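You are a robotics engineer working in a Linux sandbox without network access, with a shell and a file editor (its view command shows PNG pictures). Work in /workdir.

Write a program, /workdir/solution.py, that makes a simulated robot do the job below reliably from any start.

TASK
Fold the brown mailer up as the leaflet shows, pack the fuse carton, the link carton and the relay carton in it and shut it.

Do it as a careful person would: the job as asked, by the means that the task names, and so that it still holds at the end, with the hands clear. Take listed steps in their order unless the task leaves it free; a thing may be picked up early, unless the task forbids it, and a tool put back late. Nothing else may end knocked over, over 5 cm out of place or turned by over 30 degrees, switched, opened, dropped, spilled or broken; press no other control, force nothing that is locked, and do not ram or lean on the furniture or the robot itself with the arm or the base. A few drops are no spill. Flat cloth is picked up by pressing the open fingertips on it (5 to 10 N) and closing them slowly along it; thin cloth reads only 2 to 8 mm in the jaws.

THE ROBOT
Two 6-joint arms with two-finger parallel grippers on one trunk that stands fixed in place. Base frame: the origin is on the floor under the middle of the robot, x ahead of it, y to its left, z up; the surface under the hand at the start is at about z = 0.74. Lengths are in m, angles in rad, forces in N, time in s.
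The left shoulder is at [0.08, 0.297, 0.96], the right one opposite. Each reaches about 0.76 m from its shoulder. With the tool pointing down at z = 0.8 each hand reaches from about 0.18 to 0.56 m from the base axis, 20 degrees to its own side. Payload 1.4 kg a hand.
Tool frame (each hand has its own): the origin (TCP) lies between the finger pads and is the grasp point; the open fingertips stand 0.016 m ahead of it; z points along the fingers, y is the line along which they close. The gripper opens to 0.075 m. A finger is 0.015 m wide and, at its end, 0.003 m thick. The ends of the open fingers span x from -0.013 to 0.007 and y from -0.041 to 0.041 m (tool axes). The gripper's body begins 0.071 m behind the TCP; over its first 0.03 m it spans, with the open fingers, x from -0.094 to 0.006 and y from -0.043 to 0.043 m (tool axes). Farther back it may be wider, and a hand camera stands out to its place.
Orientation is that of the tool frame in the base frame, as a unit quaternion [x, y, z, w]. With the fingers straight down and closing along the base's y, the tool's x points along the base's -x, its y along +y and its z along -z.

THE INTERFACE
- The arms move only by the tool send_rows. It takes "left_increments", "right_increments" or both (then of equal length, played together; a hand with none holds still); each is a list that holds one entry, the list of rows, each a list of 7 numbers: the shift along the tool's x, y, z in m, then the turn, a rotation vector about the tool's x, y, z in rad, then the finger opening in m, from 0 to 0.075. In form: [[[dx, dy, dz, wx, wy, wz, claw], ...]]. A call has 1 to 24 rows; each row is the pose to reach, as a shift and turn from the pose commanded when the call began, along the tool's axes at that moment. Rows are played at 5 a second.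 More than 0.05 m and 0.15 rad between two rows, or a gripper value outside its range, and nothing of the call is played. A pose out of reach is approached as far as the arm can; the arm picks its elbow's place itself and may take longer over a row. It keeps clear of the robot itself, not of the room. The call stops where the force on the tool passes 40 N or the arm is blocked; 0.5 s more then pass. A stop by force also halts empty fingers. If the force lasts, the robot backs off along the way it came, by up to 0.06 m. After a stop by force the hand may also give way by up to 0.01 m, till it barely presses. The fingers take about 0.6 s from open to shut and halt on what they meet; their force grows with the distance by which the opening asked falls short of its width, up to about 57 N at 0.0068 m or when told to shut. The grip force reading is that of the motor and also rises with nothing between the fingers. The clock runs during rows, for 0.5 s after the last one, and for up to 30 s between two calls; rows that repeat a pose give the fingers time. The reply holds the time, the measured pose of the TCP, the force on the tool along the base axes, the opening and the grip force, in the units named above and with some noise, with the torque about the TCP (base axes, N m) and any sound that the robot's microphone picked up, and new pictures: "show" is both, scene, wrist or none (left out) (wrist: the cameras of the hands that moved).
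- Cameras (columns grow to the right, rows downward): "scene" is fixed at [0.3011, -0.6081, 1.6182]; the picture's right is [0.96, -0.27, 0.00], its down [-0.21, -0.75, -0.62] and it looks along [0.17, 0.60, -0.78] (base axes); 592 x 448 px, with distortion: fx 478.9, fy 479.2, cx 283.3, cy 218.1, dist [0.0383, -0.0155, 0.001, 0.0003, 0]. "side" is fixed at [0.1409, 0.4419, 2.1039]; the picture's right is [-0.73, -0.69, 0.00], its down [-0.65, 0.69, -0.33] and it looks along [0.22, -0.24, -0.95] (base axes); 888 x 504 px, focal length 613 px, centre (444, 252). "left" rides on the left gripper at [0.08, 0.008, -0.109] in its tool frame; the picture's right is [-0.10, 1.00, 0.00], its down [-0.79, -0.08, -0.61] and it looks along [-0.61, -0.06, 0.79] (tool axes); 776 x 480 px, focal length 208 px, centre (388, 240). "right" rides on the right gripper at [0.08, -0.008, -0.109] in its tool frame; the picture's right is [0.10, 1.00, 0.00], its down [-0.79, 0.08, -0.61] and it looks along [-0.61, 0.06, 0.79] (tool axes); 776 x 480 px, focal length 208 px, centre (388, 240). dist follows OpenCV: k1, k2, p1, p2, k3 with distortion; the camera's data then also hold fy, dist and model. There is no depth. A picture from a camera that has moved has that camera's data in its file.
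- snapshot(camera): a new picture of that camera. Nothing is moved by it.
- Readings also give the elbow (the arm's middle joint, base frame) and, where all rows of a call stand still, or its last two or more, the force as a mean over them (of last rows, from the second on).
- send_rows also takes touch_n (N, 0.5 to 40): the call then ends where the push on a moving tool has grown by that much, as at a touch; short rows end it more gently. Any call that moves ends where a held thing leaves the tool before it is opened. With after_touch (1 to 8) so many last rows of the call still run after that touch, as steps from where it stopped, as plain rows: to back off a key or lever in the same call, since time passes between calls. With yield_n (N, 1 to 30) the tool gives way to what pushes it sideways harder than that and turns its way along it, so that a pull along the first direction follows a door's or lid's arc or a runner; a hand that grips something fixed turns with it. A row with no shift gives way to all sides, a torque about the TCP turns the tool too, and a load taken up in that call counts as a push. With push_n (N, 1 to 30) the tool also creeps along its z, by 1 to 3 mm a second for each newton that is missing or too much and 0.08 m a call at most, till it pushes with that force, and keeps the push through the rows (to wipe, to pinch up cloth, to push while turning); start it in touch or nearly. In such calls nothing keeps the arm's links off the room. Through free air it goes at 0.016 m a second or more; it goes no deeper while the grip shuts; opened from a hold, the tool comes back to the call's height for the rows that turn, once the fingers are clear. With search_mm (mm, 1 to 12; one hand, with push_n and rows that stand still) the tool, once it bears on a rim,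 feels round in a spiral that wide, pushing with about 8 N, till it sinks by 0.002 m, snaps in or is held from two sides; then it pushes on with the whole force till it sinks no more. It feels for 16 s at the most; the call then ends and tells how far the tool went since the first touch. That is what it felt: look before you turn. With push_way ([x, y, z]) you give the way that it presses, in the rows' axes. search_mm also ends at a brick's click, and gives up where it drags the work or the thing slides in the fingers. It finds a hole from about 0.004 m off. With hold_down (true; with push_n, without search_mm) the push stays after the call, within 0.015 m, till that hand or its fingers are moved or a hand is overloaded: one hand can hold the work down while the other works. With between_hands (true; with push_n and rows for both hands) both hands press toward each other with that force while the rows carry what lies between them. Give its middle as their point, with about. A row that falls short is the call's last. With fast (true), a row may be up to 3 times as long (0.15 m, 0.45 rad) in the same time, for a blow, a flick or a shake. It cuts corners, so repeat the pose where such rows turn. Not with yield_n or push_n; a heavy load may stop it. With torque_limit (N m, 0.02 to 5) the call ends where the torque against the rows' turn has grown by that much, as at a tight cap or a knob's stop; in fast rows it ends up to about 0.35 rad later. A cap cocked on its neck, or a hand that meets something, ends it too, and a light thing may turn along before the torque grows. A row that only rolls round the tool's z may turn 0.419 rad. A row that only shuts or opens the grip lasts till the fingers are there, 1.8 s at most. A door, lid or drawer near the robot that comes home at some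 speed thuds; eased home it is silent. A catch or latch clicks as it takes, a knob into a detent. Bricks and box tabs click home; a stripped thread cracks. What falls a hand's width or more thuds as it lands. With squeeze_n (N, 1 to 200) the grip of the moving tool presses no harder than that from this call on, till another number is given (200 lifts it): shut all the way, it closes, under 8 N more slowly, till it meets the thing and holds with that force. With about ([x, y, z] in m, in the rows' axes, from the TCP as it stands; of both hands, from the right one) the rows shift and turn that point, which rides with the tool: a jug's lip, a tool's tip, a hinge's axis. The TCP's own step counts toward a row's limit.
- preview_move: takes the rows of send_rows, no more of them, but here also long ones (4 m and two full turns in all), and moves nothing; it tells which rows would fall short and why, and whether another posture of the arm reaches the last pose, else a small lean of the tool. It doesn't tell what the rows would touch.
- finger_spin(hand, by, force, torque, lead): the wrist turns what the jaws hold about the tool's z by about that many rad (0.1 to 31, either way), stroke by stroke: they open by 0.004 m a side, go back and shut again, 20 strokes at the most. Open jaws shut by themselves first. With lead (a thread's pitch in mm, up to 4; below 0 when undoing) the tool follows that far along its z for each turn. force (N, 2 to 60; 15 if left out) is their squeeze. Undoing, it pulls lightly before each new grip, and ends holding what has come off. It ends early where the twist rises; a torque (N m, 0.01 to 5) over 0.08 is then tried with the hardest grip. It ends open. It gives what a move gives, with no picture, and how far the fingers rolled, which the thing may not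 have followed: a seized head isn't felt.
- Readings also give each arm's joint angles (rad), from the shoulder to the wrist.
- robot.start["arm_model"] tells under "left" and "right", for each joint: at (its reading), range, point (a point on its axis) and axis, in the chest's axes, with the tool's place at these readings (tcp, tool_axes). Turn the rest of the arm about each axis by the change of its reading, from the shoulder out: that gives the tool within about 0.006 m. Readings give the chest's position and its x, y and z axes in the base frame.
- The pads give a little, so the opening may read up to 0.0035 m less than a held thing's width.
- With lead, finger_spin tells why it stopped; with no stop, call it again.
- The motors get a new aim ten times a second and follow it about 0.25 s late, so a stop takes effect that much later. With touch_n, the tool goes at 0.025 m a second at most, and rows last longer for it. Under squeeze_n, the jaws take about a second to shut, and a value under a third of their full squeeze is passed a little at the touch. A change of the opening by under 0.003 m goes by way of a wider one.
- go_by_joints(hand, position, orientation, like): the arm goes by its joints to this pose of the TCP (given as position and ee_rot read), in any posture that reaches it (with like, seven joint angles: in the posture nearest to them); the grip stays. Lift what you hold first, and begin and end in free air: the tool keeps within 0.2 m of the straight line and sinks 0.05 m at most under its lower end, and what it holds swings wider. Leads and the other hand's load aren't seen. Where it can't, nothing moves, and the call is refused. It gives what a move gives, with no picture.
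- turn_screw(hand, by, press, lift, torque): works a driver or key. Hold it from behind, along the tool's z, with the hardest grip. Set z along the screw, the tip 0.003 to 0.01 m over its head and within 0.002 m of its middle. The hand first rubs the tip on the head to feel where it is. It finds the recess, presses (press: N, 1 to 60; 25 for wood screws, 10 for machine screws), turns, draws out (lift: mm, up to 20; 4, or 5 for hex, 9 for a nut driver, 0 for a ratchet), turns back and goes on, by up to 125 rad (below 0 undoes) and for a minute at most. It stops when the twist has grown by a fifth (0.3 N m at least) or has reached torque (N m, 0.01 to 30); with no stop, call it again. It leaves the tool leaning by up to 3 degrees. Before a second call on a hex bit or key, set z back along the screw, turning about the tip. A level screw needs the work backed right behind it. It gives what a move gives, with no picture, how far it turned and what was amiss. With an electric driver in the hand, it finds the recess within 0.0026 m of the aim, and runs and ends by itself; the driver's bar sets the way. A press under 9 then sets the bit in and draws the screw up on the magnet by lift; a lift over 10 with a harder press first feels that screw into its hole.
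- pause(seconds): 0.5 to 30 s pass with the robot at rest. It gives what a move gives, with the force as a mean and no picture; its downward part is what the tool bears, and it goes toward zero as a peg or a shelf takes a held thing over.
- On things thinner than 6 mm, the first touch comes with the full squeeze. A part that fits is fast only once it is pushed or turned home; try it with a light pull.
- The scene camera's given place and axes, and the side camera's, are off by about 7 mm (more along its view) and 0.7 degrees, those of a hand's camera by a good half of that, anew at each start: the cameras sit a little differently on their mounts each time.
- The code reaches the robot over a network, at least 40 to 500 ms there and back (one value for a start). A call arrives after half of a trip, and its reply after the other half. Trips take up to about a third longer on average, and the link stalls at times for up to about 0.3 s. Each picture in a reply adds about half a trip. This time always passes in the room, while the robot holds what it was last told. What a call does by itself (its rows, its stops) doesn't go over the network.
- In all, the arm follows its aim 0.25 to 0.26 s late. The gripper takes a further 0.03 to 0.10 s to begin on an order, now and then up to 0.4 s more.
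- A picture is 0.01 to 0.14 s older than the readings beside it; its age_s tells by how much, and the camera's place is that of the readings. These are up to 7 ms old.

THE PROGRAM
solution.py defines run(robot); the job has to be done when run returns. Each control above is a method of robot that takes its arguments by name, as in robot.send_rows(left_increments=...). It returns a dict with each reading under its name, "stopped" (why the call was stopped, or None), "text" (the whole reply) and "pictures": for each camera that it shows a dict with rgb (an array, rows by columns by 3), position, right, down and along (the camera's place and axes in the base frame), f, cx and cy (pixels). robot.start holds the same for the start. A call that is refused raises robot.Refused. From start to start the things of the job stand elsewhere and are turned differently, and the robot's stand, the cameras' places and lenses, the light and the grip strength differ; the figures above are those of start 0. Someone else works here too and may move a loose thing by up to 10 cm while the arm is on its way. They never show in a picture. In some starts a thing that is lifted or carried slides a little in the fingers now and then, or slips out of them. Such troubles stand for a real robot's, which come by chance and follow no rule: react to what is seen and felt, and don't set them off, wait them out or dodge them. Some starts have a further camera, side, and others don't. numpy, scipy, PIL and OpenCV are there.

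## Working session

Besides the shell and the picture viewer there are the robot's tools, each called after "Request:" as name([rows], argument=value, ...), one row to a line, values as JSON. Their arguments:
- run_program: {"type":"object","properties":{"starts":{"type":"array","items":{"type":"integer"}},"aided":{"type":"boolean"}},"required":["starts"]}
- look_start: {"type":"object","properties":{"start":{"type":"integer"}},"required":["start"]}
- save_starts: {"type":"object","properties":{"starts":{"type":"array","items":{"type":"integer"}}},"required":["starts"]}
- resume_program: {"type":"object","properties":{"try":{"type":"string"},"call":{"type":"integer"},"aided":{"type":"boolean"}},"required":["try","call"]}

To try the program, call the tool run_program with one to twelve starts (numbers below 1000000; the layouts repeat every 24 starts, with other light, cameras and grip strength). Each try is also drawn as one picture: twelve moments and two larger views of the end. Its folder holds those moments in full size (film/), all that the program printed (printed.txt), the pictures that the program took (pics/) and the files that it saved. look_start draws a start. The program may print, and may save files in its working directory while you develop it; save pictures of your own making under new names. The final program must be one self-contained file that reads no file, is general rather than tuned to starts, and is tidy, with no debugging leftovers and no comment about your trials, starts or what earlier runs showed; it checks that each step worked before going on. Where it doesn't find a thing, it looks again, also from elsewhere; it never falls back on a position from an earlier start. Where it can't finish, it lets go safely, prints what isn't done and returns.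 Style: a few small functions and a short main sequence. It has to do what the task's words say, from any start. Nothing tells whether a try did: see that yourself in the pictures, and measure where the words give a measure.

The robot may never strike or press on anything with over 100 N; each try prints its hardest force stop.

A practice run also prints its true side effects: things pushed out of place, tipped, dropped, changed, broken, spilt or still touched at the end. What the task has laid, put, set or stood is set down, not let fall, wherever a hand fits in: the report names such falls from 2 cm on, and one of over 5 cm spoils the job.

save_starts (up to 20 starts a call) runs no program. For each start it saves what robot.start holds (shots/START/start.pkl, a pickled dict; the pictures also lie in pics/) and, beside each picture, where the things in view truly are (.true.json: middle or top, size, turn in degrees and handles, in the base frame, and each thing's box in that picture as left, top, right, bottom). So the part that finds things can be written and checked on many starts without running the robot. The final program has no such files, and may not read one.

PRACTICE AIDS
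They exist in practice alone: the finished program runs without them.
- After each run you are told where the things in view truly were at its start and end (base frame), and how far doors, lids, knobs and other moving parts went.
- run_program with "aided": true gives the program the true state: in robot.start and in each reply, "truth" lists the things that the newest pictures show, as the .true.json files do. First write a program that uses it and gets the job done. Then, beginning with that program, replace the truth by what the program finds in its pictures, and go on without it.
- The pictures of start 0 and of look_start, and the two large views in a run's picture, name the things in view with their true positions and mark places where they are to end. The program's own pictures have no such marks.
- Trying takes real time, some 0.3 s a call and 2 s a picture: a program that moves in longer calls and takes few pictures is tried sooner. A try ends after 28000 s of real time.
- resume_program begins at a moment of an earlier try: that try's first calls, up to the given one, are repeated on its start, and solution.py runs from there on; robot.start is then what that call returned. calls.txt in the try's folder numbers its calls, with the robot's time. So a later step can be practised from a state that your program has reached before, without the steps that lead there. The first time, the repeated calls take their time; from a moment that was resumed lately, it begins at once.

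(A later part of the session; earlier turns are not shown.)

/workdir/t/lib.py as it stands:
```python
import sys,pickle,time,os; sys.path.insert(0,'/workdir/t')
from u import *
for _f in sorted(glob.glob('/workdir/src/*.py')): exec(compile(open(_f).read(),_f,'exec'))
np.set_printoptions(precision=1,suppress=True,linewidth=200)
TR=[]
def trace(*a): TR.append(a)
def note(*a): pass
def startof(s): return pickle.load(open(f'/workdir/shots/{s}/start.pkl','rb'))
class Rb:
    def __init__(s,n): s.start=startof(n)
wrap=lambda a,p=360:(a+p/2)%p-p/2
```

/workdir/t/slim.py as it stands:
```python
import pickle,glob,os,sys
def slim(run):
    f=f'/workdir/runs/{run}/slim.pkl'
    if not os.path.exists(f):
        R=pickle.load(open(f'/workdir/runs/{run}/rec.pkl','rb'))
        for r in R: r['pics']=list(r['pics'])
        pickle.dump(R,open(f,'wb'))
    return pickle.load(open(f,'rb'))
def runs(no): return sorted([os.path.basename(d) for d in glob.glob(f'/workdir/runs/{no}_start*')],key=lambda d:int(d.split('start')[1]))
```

```bash
cd /workdir && cat t/sub.py; cat f.sh; cat exp/f2.py exp/f3.py exp/e3.py; wc -l t/fake.py; grep -n "def \|^class " t/fake.py; cat t/ghost.py | head -80
```

```text
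def sub(f,a,b,n=1):
    f='/workdir/'+f; s=open(f).read(); assert a in s,(f,a); open(f,'w').write(s.replace(a,b) if n==0 else s.replace(a,b,n))

def between(f,a,b,new):
    f='/workdir/'+f; s=open(f).read(); i=s.index(a); j=s.index(b,i) if b else len(s); open(f,'w').write(s[:i]+new+s[j:])
#!/bin/bash
# f.sh "exp files" fake-args...
cd /workdir; ./b.sh exp/dev.py $1 >/dev/null; shift; python3 t/fake.py "$@" | grep -v '^[a-z_]*: '; cut -c1-170 /tmp/fake/log.txt | grep -v "^ *$" | tail -${N:-45}
def go():
    m=fresh(front=87,back=87,lid=-3,tuck=2,frontEL=90,frontER=90,backEL=90,backER=90,outerL=90,outerR=90,rimL=90,rimR=90,innerL=90,innerR=90); L,R=Worker(m,-1),Worker(m,1)
    note('x')
    if os.environ.get('P'):
        for c in CARTONS: pack(m,c)
    for w in R,L: fold_wing(w); note(' wing')
    fold_tuck(L); shut(L)
def go():
    if D.fake:
        d=D.r.d
        for k in CARTONS:
            F=D.r.B@pose([*k.place,3.1],turn(Z,90))@inv(D.r.K[k.name]); a=D.r.m.body(k.name).jntadr[0]; a=D.r.m.jnt_qposadr[a]; d.qpos[a:a+7]=np.r_[F[:3,3]/1000,np.roll(Rotation.from_matrix(F[:3,:3]).as_quat(),1)]
        m=fresh(front=89,back=85,lid=-9,tuck=58,frontEL=90,frontER=90,backEL=90,backER=90,outerL=90,outerR=90,rimL=90,rimR=90,innerL=90,innerR=90,wingL=99,wingR=99)
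    else: m=restore('055',627)
    shut(Worker(m,-1))
def go():
    m=known(); c=m.cell; m.pose=lying(420,0,-90)
    def off(t):
        c.pause(1)
        for h in c.hands.values(): P=h.step.pose; e=offset(P,h.at).reshape(2,3)@P[:3,:3].T; log(D.n,f'{D.clock:.1f}',t,h.name,e[0].round(1),np.degrees(e[1]).round(1),round(h.opening,1),h.force.round())
    w=Worker(m,1); h=w.hand
    press(w.other,np.array([100,0,0.]),leaning(74,16),0,16); off('pressed')
    c.swing({h:w.placed(touch(np.array([190,0,90]),leaning(40),16*Z,0))}); off('swung')
    tool=h.order(h.plan,NO_PUSH)
    c.take(c.robot.go_by_joints(hand=h.name,position=(tool[:3,3]/1000).tolist(),orientation=Rotation.from_matrix(tool[:3,:3]).as_quat().tolist(),like=c.reply[h.name+'_joint angles'])); off('anchored')
    w.other.shift(60*Z); off('lifted')
102 t/fake.py
10:class FakeRobot:
12:    def __init__(s,n,B=None):
16:        def geom(name,v,at): A.append(f'<mesh name="{name}" vertex="{f3(v/1000)}"/>'); s.V[name]=v; return f'<geom name="{name}" type="mesh" mesh="{name}" {at}/>'
27:        def panel(n):
41:    def sim(s,t,to=None):
60:    def report(s):
66:    def reply(s):
82:    def send_rows(s,**k):
93:    def pause(s,**k): s.sim(.3); return s.reply()
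94:    def snapshot(s,**k): return s.reply()
95:    def set(s,angles):
# kinematic sweep of the whole job over calibrations and pose errors (dev only)
exec(open('/workdir/t/lib.py').read()); exec(open('/workdir/t/geo.py').read())
import collections,copy
from multiprocessing import Pool
NZ=float(os.environ.get('NZ',1))
def where():
    f=sys._getframe(2); n=[]
    while f:
        if '/src/' in f.f_code.co_filename and f.f_code.co_name not in('solve','rows','move','swing','play','attempt','run','fold_up','fill','close','<dictcomp>','<listcomp>','shift','pinch','work_crease','approach','lead'): n.append(f'{f.f_code.co_name}:{f.f_lineno}')
        f=f.f_back
    return '>'.join(n[::-1])
def job(a):
    run_,seed=a; rng=np.random.default_rng(seed*1000+int(run_.split('start')[1])); U=lambda *s:rng.uniform(-1,1,len(s))*s*NZ
    S=pickle.load(open(f'/workdir/runs/{run_}/states.pkl','rb')); c=Cell(type('R',(),{'start':S['start'],'Refused':KeyError})); s=S[58]
    for h in c.hands.values(): vars(h).update(s['h'][h.name]); h.force=np.array([0,0,20.])
    m=Mailer(c); T=truth(rng.integers(24)); P=lambda t:lying(t['centre'][0]*1000,t['centre'][1]*1000,t['yaw']); m.pose=P(T['brown mailer']); K={k.name:P(T[k.name]) for k in CARTONS}; out=[]
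    def jog(*s): e=U(*s); m.pose=lying(*(m.pose[:2,3]+e[:2]),heading_of(m.pose)+e[2])
    def solve(h,goal,near):
        q=h.chain.inverse(inv(h.base)@goal,near,h.bend)
        if q is None:
            r=least_squares(lambda q:offset(h.true(q),goal)*[1,1,1,57,57,57],np.clip(near,*(h.chain.limits+[1e-6,-1e-6]).T),bounds=h.chain.limits.T); q=r.x
            out.append((where(),'MISS',-norm(r.fun),f'{run_[9:]} {h.name[0]} J{np.argmin(abs(h.chain.limits-q[:,None]).min(1))+1} {m.numbers()[:3].round()}'))
        return q
    def play(c,rows,options):
        w=where()
        for h,own in rows.items():
            inc=np.array(h.increments(own)); F=[np.eye(4)]+[nudge(r[:6]*[1e3,1e3,1e3,1,1,1]) for r in inc]; d=np.array([offset(a,b) for a,b in zip(F,F[1:])]); r=max(norm(d[:,:3],axis=1).max()/50,norm(d[:,3:],axis=1).max()/.15)
            tag=f'{run_[9:]} {h.name[0]} {m.numbers()[:3].round()}'
            if r>.95: out.append((w,'ROW',-r,tag))
            Q=np.array([h.plan]+[q for q,*_ in own]); j=np.degrees(abs(np.diff(Q,axis=0)).max())
            if j>17: out.append((w,'JUMP',-j,tag))
            mg=np.degrees(abs(h.chain.limits-Q[1:,:,None]).min((0,2)))
            if mg.min()<4: out.append((w,'limit',mg.min(),tag+f' J{mg.argmin()+1}'))
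            for q,g,_ in own[::-4]:
                t=h.true(q); V=carry(t,BODY[h.side]); b=np.hypot(np.maximum(V[:,0]-150,0),np.maximum(0,np.maximum(830-V[:,2],V[:,2]-895))).min()
                if b<25: out.append((w,'beam',b,tag))
                if V[:,2].min()<755: out.append((w,'table',V[:,2].min()-740,tag))
            h.plan,h.gap,h.push=own[-1]; h.joints=h.plan
            h.opening=max(9,h.gap) if h.gap else 37 if 'pick' in w or 'set_down' in w or 'pack' in w else 60 if 'span' in w else 3
            if 'seat_tabs' in w and h.push[2]<-9: c.clicks=2
    BODY={sd:np.concatenate([v for k,v in hand_parts(0,sd).items() if k in('cam','motor','body')]) for sd in(1,-1)}
    def look(m,*cams,expect=()):
        for n,v in dict(expect).items(): m.angles[n]=v+U(7 if n=='back' and v<85 else 3)[0]
        jog(1.5,1.5,.7)
    G=globals(); o={k:G[k] for k in('drag','tow','set_down','pick')}; held=[]
    def drag_(m,way,deg):
        st=[s@m.pose for s in glide(carry(m.pose,MIDDLE),way,deg)]; n=press_tracks(c,st).shape[1]; o['drag'](m,way,deg); m.pose=st[max(1,round((n-1)*rng.uniform(.5,.95)))]; jog(6,6,3); held.append(0)
    def tow_(w,g): o['tow'](w,g); jog(8,15 if abs(heading_of(g)+90)>5 else 8,4); w.hand.plan=w.hand.joints=solve(w.hand,m.pose@inv(g)@w.hand.step.pose,w.hand.plan)
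    def pick_(c,k,*a): r=o['pick'](c,k,*a); held.append((k,r[1])); return r
    def down_(c,h,step,*a): o['set_down'](c,h,step,*a); k,g=held[-1]; K[k.name]=step.pose@inv(g.pose)@pose(np.r_[U(4,4),0],turn(Z,U(3)[0]))
    Hand.solve,Cell.play,Cell.pause,Cell.views,Mailer.look,Mailer.search=solve,play,lambda *a:0,lambda c,*a:[0]*len(a or 'abc'),look,lambda m:0
    G.update(drag=drag_,tow=tow_,pick=pick_,set_down=down_,locate=lambda v,k:K[k.name],shows=lambda *a:1,survey=lambda m:0)
    def do(w,*a):
        try: w(*a)
        except Trouble as e: out.append((w.__name__,'TROUBLE',0,f'{run_[9:]} {e} {m.numbers()[:3].round()}'))
        if w is line_up: out.append(('line_up','drags',-held.count(0),''))
        if w is raise_back: jog(8,25,3)
    for st in fold_up,fill,close: st(m,do)
    G.update(o); best={}
    for w,k,v,t in out:
        if (w,k) not in best or v<best[w,k][0]: best[w,k]=(v,t)
    return best
if __name__=='__main__':
    J=[(r,s) for r in [f'061_start{i}' for i in range(12)]+['050_start22','050_start18'] for s in range(int(sys.argv[1]))]; R=collections.defaultdict(list)
    for b in Pool(2).map(job,J):
        for k,v in b.items(): R[k].append(v)
    print(len(J),'jobs')
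    for (w,k),v in sorted(R.items(),key=lambda x:(x[0][1],x[0][0])): print(k,w,len(v),'%.1f'%min(v)[0],min(v)[1])
```

```bash
cd /workdir && sed -n 1,102p t/fake.py | cut -c1-260; cat t/sh.py; python3 t/sh.py 069 | cut -c1-220
```

```text
# local mujoco stand-in for the robot and the blank (dev only)
import sys,pickle,os,mujoco,traceback; sys.path.insert(0,'/workdir/t')
from u import *
FD='/tmp/fake'+os.environ.get('FD',''); os.makedirs(FD,exist_ok=True); os.chdir(FD)
exec(compile(open('/workdir/solution.py').read(),'/workdir/solution.py','exec')); exec(open('/workdir/t/geo.py').read())
SAG=SAG*0; EL=np.radians(float(os.environ.get('EL',19)))
f3=lambda v:' '.join('%.6g'%x for x in np.ravel(v))
LONG={'front':'front wall','back':'back wall','lid':'lid','tuck':'tuck flap','outer':'outer wall','rim':'wall top','inner':'inner wall','wing':'lid wing','front ear':'front ear','back ear':'back ear'}
sn=lambda n:n if isinstance(n,str) else n[0].replace(' ','_')+'LR'[n[1]>0]
class FakeRobot:
    Refused=RuntimeError; fake=True
    def __init__(s,n,B=None):
        s.start=pickle.load(open(f'/workdir/shots/{n}/start.pkl','rb')); T=truth(n); t=T['brown mailer']
        s.B=B if B is not None else pose([t['centre'][0]*1000,t['centre'][1]*1000,740],turn(Z,t['yaw']))
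        s.H={h:Hand(h,s.start) for h in('left','right')}; A=[];W=[];ACT=[];EQ=[]; s.V={}
        def geom(name,v,at): A.append(f'<mesh name="{name}" vertex="{f3(v/1000)}"/>'); s.V[name]=v; return f'<geom name="{name}" type="mesh" mesh="{name}" {at}/>'
        for k,(hn,h) in enumerate(s.H.items()):
            ch=h.chain; P=arm_parts(h,ch.home,0); c=hn[0].upper(); at=f'contype="{2<<k}" conaffinity="{1+(4>>k)}" friction="0.45" mass="0"'
            own={2:['fore'],3:['m5','l4'],5:['body','motor','cam','rod']}
            for j in range(6):
                kp=STIFFNESS[j]; W.append(f'<body gravcomp="1"><inertial pos="{f3(ch.points[j]/1000)}" mass="0.4" diaginertia="1e-3 1e-3 1e-3"/><joint name="{c}{j}" pos="{f3(ch.points[j]/1000)}" axis="{f3(ch.axes[j])}" damping="{kp*.05}" frictionloss="{.3 if j
                ACT.append(f'<position joint="{c}{j}" kp="{kp}"/>')
            for g in(1,-1):
                pad=carry(ch.tool,box((-7,6),(-g*.15,g*1),(15.5,-14)))
                W.append(f'<body gravcomp="1"><inertial pos="{f3(ch.tool[:3,3]/1000)}" mass="0.1" diaginertia="1e-4 1e-4 1e-4"/><joint name="{c}g{g}" type="slide" axis="{f3(g*ch.tool[:3,1])}" damping="400" armature="1"/>'+geom(c+"f%+d"%g,P["f%+d"%g],at.replace
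            ACT.append(f'<position joint="{c}g1" kp="33000" forcerange="-114 114"/>'); EQ.append(f'<joint joint1="{c}g1" joint2="{c}g-1" solref="0.004 1" solimp="0.99 0.999 0.001"/>'); W.append('</body>'*6)
        def panel(n):
            par,pt,ax,o=PANELS[n]; o=np.where(np.abs(o)==62,o*66/62,o); v=carry(s.B,np.r_[np.c_[o,0*o[:,0]],np.c_[o,0*o[:,0]+3]]); ln=np.ptp(o@ax[:2])
            j='<freejoint name="box"/>' if par is None else f'<joint name="{sn(n)}" pos="{f3(carry(s.B,pt)/1000)}" axis="{f3(s.B[:3,:3]@ax)}" stiffness="{ln*.007}" damping="{ln*5e-5}" armature="3e-5" range="-60 178"/>'
            return f'<body name="{sn(n)}">{j}'+geom(sn(n),v,'density="260" friction="0.4" contype="1" conaffinity="7"')+''.join(panel(k) for k in PANELS if PANELS[k][0]==n)+'</body>'
        W.append(panel('floor')); s.K={}
        for k,sp in zip(CARTONS,[(530,385),(530,-385),(470,462)]):
            t=T[k.name]; s.K[k.name]=F=lying(t['centre'][0]*1000,t['centre'][1]*1000,t['yaw']) if B is None else lying(*sp,0)
            W.append(f'<body name="{k.name}"><freejoint/>'+geom(k.name.split()[0],carry(F,CORNERS*k.size),'density="600" friction="0.4" contype="1" conaffinity="7"')+'</body>')
        W.append(geom('table',box((270,950),(-650,650),(700,740)),'friction="0.65" contype="1" conaffinity="7"')+geom('beam',box((-80,150),(-400,400),(830,895)),'contype="1" conaffinity="7"'))
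        s.m=m=mujoco.MjModel.from_xml_string(f'<mujoco><option timestep="0.001" integrator="implicitfast" cone="elliptic" impratio="10"><flag multiccd="enable"/></option><default><geom solref="0.003 1" solimp="0.98 0.999 0.0005"/></default><asset>{"".join(A)}<
        import copy; s.m2=copy.copy(m); s.m2.geom_margin[m.geom_contype>1]=.012; s.m2.opt.enableflags=0; s.d2=mujoco.MjData(s.m2); s.near={}; s.gn=[m.geom(i).name for i in range(m.ngeom)]
        s.d=d=mujoco.MjData(m); s.names=[n for n in PANELS if n!='floor']; s.adr=np.array([m.joint(sn(n)).qposadr[0] for n in s.names])
        s.jid=[m.joint(sn(n)).id for n in s.names]; s.k0=m.jnt_stiffness[s.jid].copy()
        d.qpos[[6,7,14,15]]=.0375; d.ctrl[[6,13]]=.0375; s.frames=[]; s.con={}; s.sim(.1); s.start={**s.start,**s.reply(),'pictures':s.start['pictures']}
    def sim(s,t,to=None):
        m,d=s.m,s.d; c0=d.ctrl.copy(); n=int(t/.005); f=np.zeros(6)
        for i in range(n):
            if to is not None: d.ctrl[:]=c0+(to-c0)*(i+1)/n
            mujoco.mj_step(m,d,5); q=d.qpos[s.adr]; m.qpos_spring[s.adr]=np.clip(m.qpos_spring[s.adr],np.minimum(.72*(q-EL),.58*q),np.maximum(q*1.8,q*.72)+EL)
            m.jnt_stiffness[s.jid]=np.minimum(m.jnt_stiffness[s.jid],s.k0*np.interp(np.degrees(q),[11,16],[1,.16*float(os.environ.get('KS',1))]))
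            for sd in s.lat:
                for nme in('outer','rim','inner'): j=s.names.index((nme,sd)); m.qpos_spring[s.adr[j]]=np.pi/2; m.jnt_stiffness[s.jid[j]]=3
            if i%10==9:
                for sd in(1,-1):
                    if sd not in s.lat and q[s.names.index(('inner',sd))]>1 and norm(carry(panel_frames(dict(zip(s.names,np.degrees(q))))['inner',sd],(sd*233.5,0,1.5))-(sd*96.6,0,4.2))<2: s.lat+=(sd,); s.snd='click'
                now={}
                for k in np.nonzero(m.geom_contype[d.contact.geom].max(1)>1)[0]:
                    mujoco.mj_contactForce(m,d,k,f); key='/'.join(sorted(m.geom(g).name for g in d.contact.geom[k])); now[key]=now.get(key,0)+f[0]
                for k,v in now.items(): s.con[k]=max(s.con.get(k,0),v)
        s.d2.qpos[:]=d.qpos; mujoco.mj_kinematics(s.m2,s.d2); mujoco.mj_collision(s.m2,s.d2)
        for (a,b),x in zip(s.d2.contact.geom,s.d2.contact.dist):
            if m.geom_contype[a]<m.geom_contype[b]: a,b=b,a
            if m.geom_contype[a]>1 and s.gn[a][1]!='p': key=s.gn[a].rstrip('+-1')+'/'+s.gn[b]; s.near[key]=min(s.near.get(key,99),x*1000)
    def report(s):
        F={}
        for k,v in s.allcon.items():
            k='/'.join(x[0]+'f' if x[1:2]=='p' and x[0] in 'LR' else x.rstrip('+-1') for x in k.split('/')); F[k]=max(F.get(k,0),v)
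        t=' '.join(f'{k}:{F[k]:.0f}N' if k in F else f'{k}:{v:.0f}' for k,v in sorted(s.near.items(),key=lambda x:x[1]) if v<9); s.near={}; s.allcon={}; return t
    allcon={}
    def reply(s):
        for k,v in s.con.items(): s.allcon[k]=max(s.allcon.get(k,0),v)
        d=s.d; r=dict(clock=round(d.time,1),pictures={},stopped=None,text='',con=' '.join(f'{k}:{v:.0f}' for k,v in s.con.items() if v>.1)); s.con={}
        del r['con']
        for k,(hn,h) in enumerate(s.H.items()):
            q=h.chain.home+d.qpos[8*k:8*k+6]; T,Jc=h.chain.forward(q); J=np.zeros(7); J[h.chain.used]=q
            w=-np.linalg.solve(Jc.T,d.actuator_force[7*k:7*k+6])
            r.update({hn+'_joint angles':J,hn+'_position':T[:3,3]/1000,hn+'_ee_rot':Rotation.from_matrix(T[:3,:3]).as_quat(),hn+'_finger_gap':2*d.qpos[8*k+6],hn+'_ft_force':w[:3]*1000,hn+'_gripper_force':round(-d.actuator_force[7*k+6]/2,1)})
        b=d.body('floor'); s.now=F=pose(b.xpos*1000,b.xmat.reshape(3,3))@s.B
        r['truth']=[dict(name='brown mailer',centre=(carry(F,(0,0,1.5))/1000).round(3).tolist(),yaw=round(np.degrees(np.arctan2(F[1,0],F[0,0]))),tilt=round(np.degrees(np.arccos(min(1,F[2,2])))))]
        r['truth']+=[dict(name='brown mailer '+(LONG[n] if isinstance(n,str) else ('left ','right ')[n[1]>0]+LONG[n[0]]),now=round(float(np.degrees(d.qpos[a])),1)) for n,a in zip(s.names,s.adr)]
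        for n,F in s.K.items():
            b=d.body(n); F=pose(b.xpos*1000,b.xmat.reshape(3,3))@F; r['truth'].append(dict(name=n,centre=(F[:3,3]/1000).tolist(),yaw=heading_of(F),tilt=round(np.degrees(np.arccos(min(1,F[2,2]))))))
        r['text']=s.snd; s.snd=''
        return r
    snd=''; lat=()
    def send_rows(s,**k):
        c0=s.d.ctrl.copy(); rows={i:k[hn+'_increments'][0] for i,hn in enumerate(s.H) if hn+'_increments' in k}
        for n in range(len(next(iter(rows.values())))):
            to=s.d.ctrl.copy()
            for i,rr in rows.items():
                ch=list(s.H.values())[i].chain; T=ch.forward(ch.home+c0[7*i:7*i+6])[0]@nudge(np.array(rr[n][:6])*[1000,1000,1000,1,1,1])
                w=offset(ch.forward(ch.home+to[7*i:7*i+6])[0],T); assert norm(w[:3])<50 and norm(w[3:])<.15,w
                to[7*i:7*i+6]=ch.inverse(T,ch.home+to[7*i:7*i+6])-ch.home; to[7*i+6]=rr[n][6]/2 if rr[n][6]>0 else -.002
                if 'squeeze_n' in k: s.m.actuator_forcerange[7*i+6]=np.array([-2,2])*min(57,k['squeeze_n'])
            s.sim(.2,to)
        s.sim(.4); s.frames.append({n:carry(pose(1000*s.d.xpos[b],s.d.xmat[b].reshape(3,3)),v) for n,v in s.V.items() for b in[s.m.geom(n).bodyid[0]]}); return s.reply()
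    def pause(s,**k): s.sim(.3); return s.reply()
    def snapshot(s,**k): return s.reply()
    def set(s,angles):
        for n,a in angles.items(): i=s.adr[s.names.index(n)]; s.d.qpos[i]=s.m.qpos_spring[i]=np.radians(a)
if __name__=='__main__':
    a=[float(x) for x in sys.argv[2:]]
    R=FakeRobot(int(sys.argv[1]),pose([a[0],a[1],740],turn(Z,a[2])) if a else None)
    try: run(R); print('dry run ok')
    except Exception: _print(''.join(traceback.format_exc().splitlines(True)[3:]).replace('  File "/workdir/solution.py", ','').replace('~','').replace('^',''))
    pickle.dump((R.B,R.frames),open('frames.pkl','wb'))
exec(open('/workdir/t/lib.py').read())
import re
from slim import slim,runs
for no in sys.argv[1].split(','):
  for run in runs(no):
    R=slim(run); L=open(f'/workdir/runs/{run}/log.txt').read().splitlines(); o=[]
    for l in L:
        if m:=re.match(r'(\d+) \d+s holds',l):
            if o: break
            r=R[int(m[1])-1]; M0=r['M']; o=[f"w{r['A']['wing',-1]:.0f}/{r['A']['wing',1]:.0f} t{r['A']['tuck']:.0f} P{R[int(m[1])-3]['r']['right_ft_force'][2]:.0f}"]
        if m:=re.match(r'(\d+) \d+s (lead \((48|50|53|71|82|90)|squared)',l):
            r=R[int(m[1])-1]; A=r['A']; o.append(f"{A['back']+A['lid']-90:.0f}/{A['tuck']:3.0f} {wrap(r['M'][2]-M0[2]):+2.0f}")
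    if o: print(run[1:3],run[9:],' | '.join(o))
69 36 w99/96 t53 P12 | 36/ 61 +3 | 41/ 92 +3 | 48/115 +3 | 67/116 +3 | 74/104 +3 | 86/ 88 +3 | 92/ 88 +5
69 37 w98/85 t53 P14 | 45/ 60 +3 | 52/ 89 +3 | 60/110 +3 | 77/116 +3 | 82/111 +3 | 94/ 87 +3 | 92/ 87 +4
69 38 w98/99 t54 P17 | 38/ 60 +2 | 44/ 87 +2 | 50/109 +2 | 68/115 +2 | 74/ 99 +2 | 86/ 88 +2 | 92/ 88 +3
69 39 w99/98 t54 P13 | 47/ 56 +9 | 58/ 89 +9 | 68/ 90 -1 | 79/ 86 -5 | 83/ 58 -6 | 88/ 44 -6 | 55/ 41 -2
69 40 w99/99 t52 P15 | 39/ 57 +1 | 46/ 84 +1 | 53/104 +1 | 63/116 +0 | 74/ 99 +0 | 87/ 88 +0 | 92/ 88 +2
69 43 w99/97 t53 P13 | 36/ 61 +5 | 42/ 94 +5 | 50/116 +5 | 72/115 +4 | 76/113 +4 | 78/104 +4 | 92/ 89 +4
69 44 w98/98 t53 P12 | 45/ 59 +1 | 52/ 88 +1 | 60/106 +1 | 74/116 +0 | 81/ 98 -2 | 94/ 87 -2 | 92/ 87 +2
69 45 w98/98 t54 P14 | 36/ 62 +3 | 42/ 94 +3 | 48/116 +3 | 70/116 +3 | 76/107 +3 | 88/ 85 +3 | 92/ 88 +4
69 47 w98/95 t51 P14 | 45/ 58 +3 | 51/ 87 +3 | 58/108 +3 | 74/115 +3 | 82/103 +2 | 93/ 88 +2 | 92/ 88 +5
```

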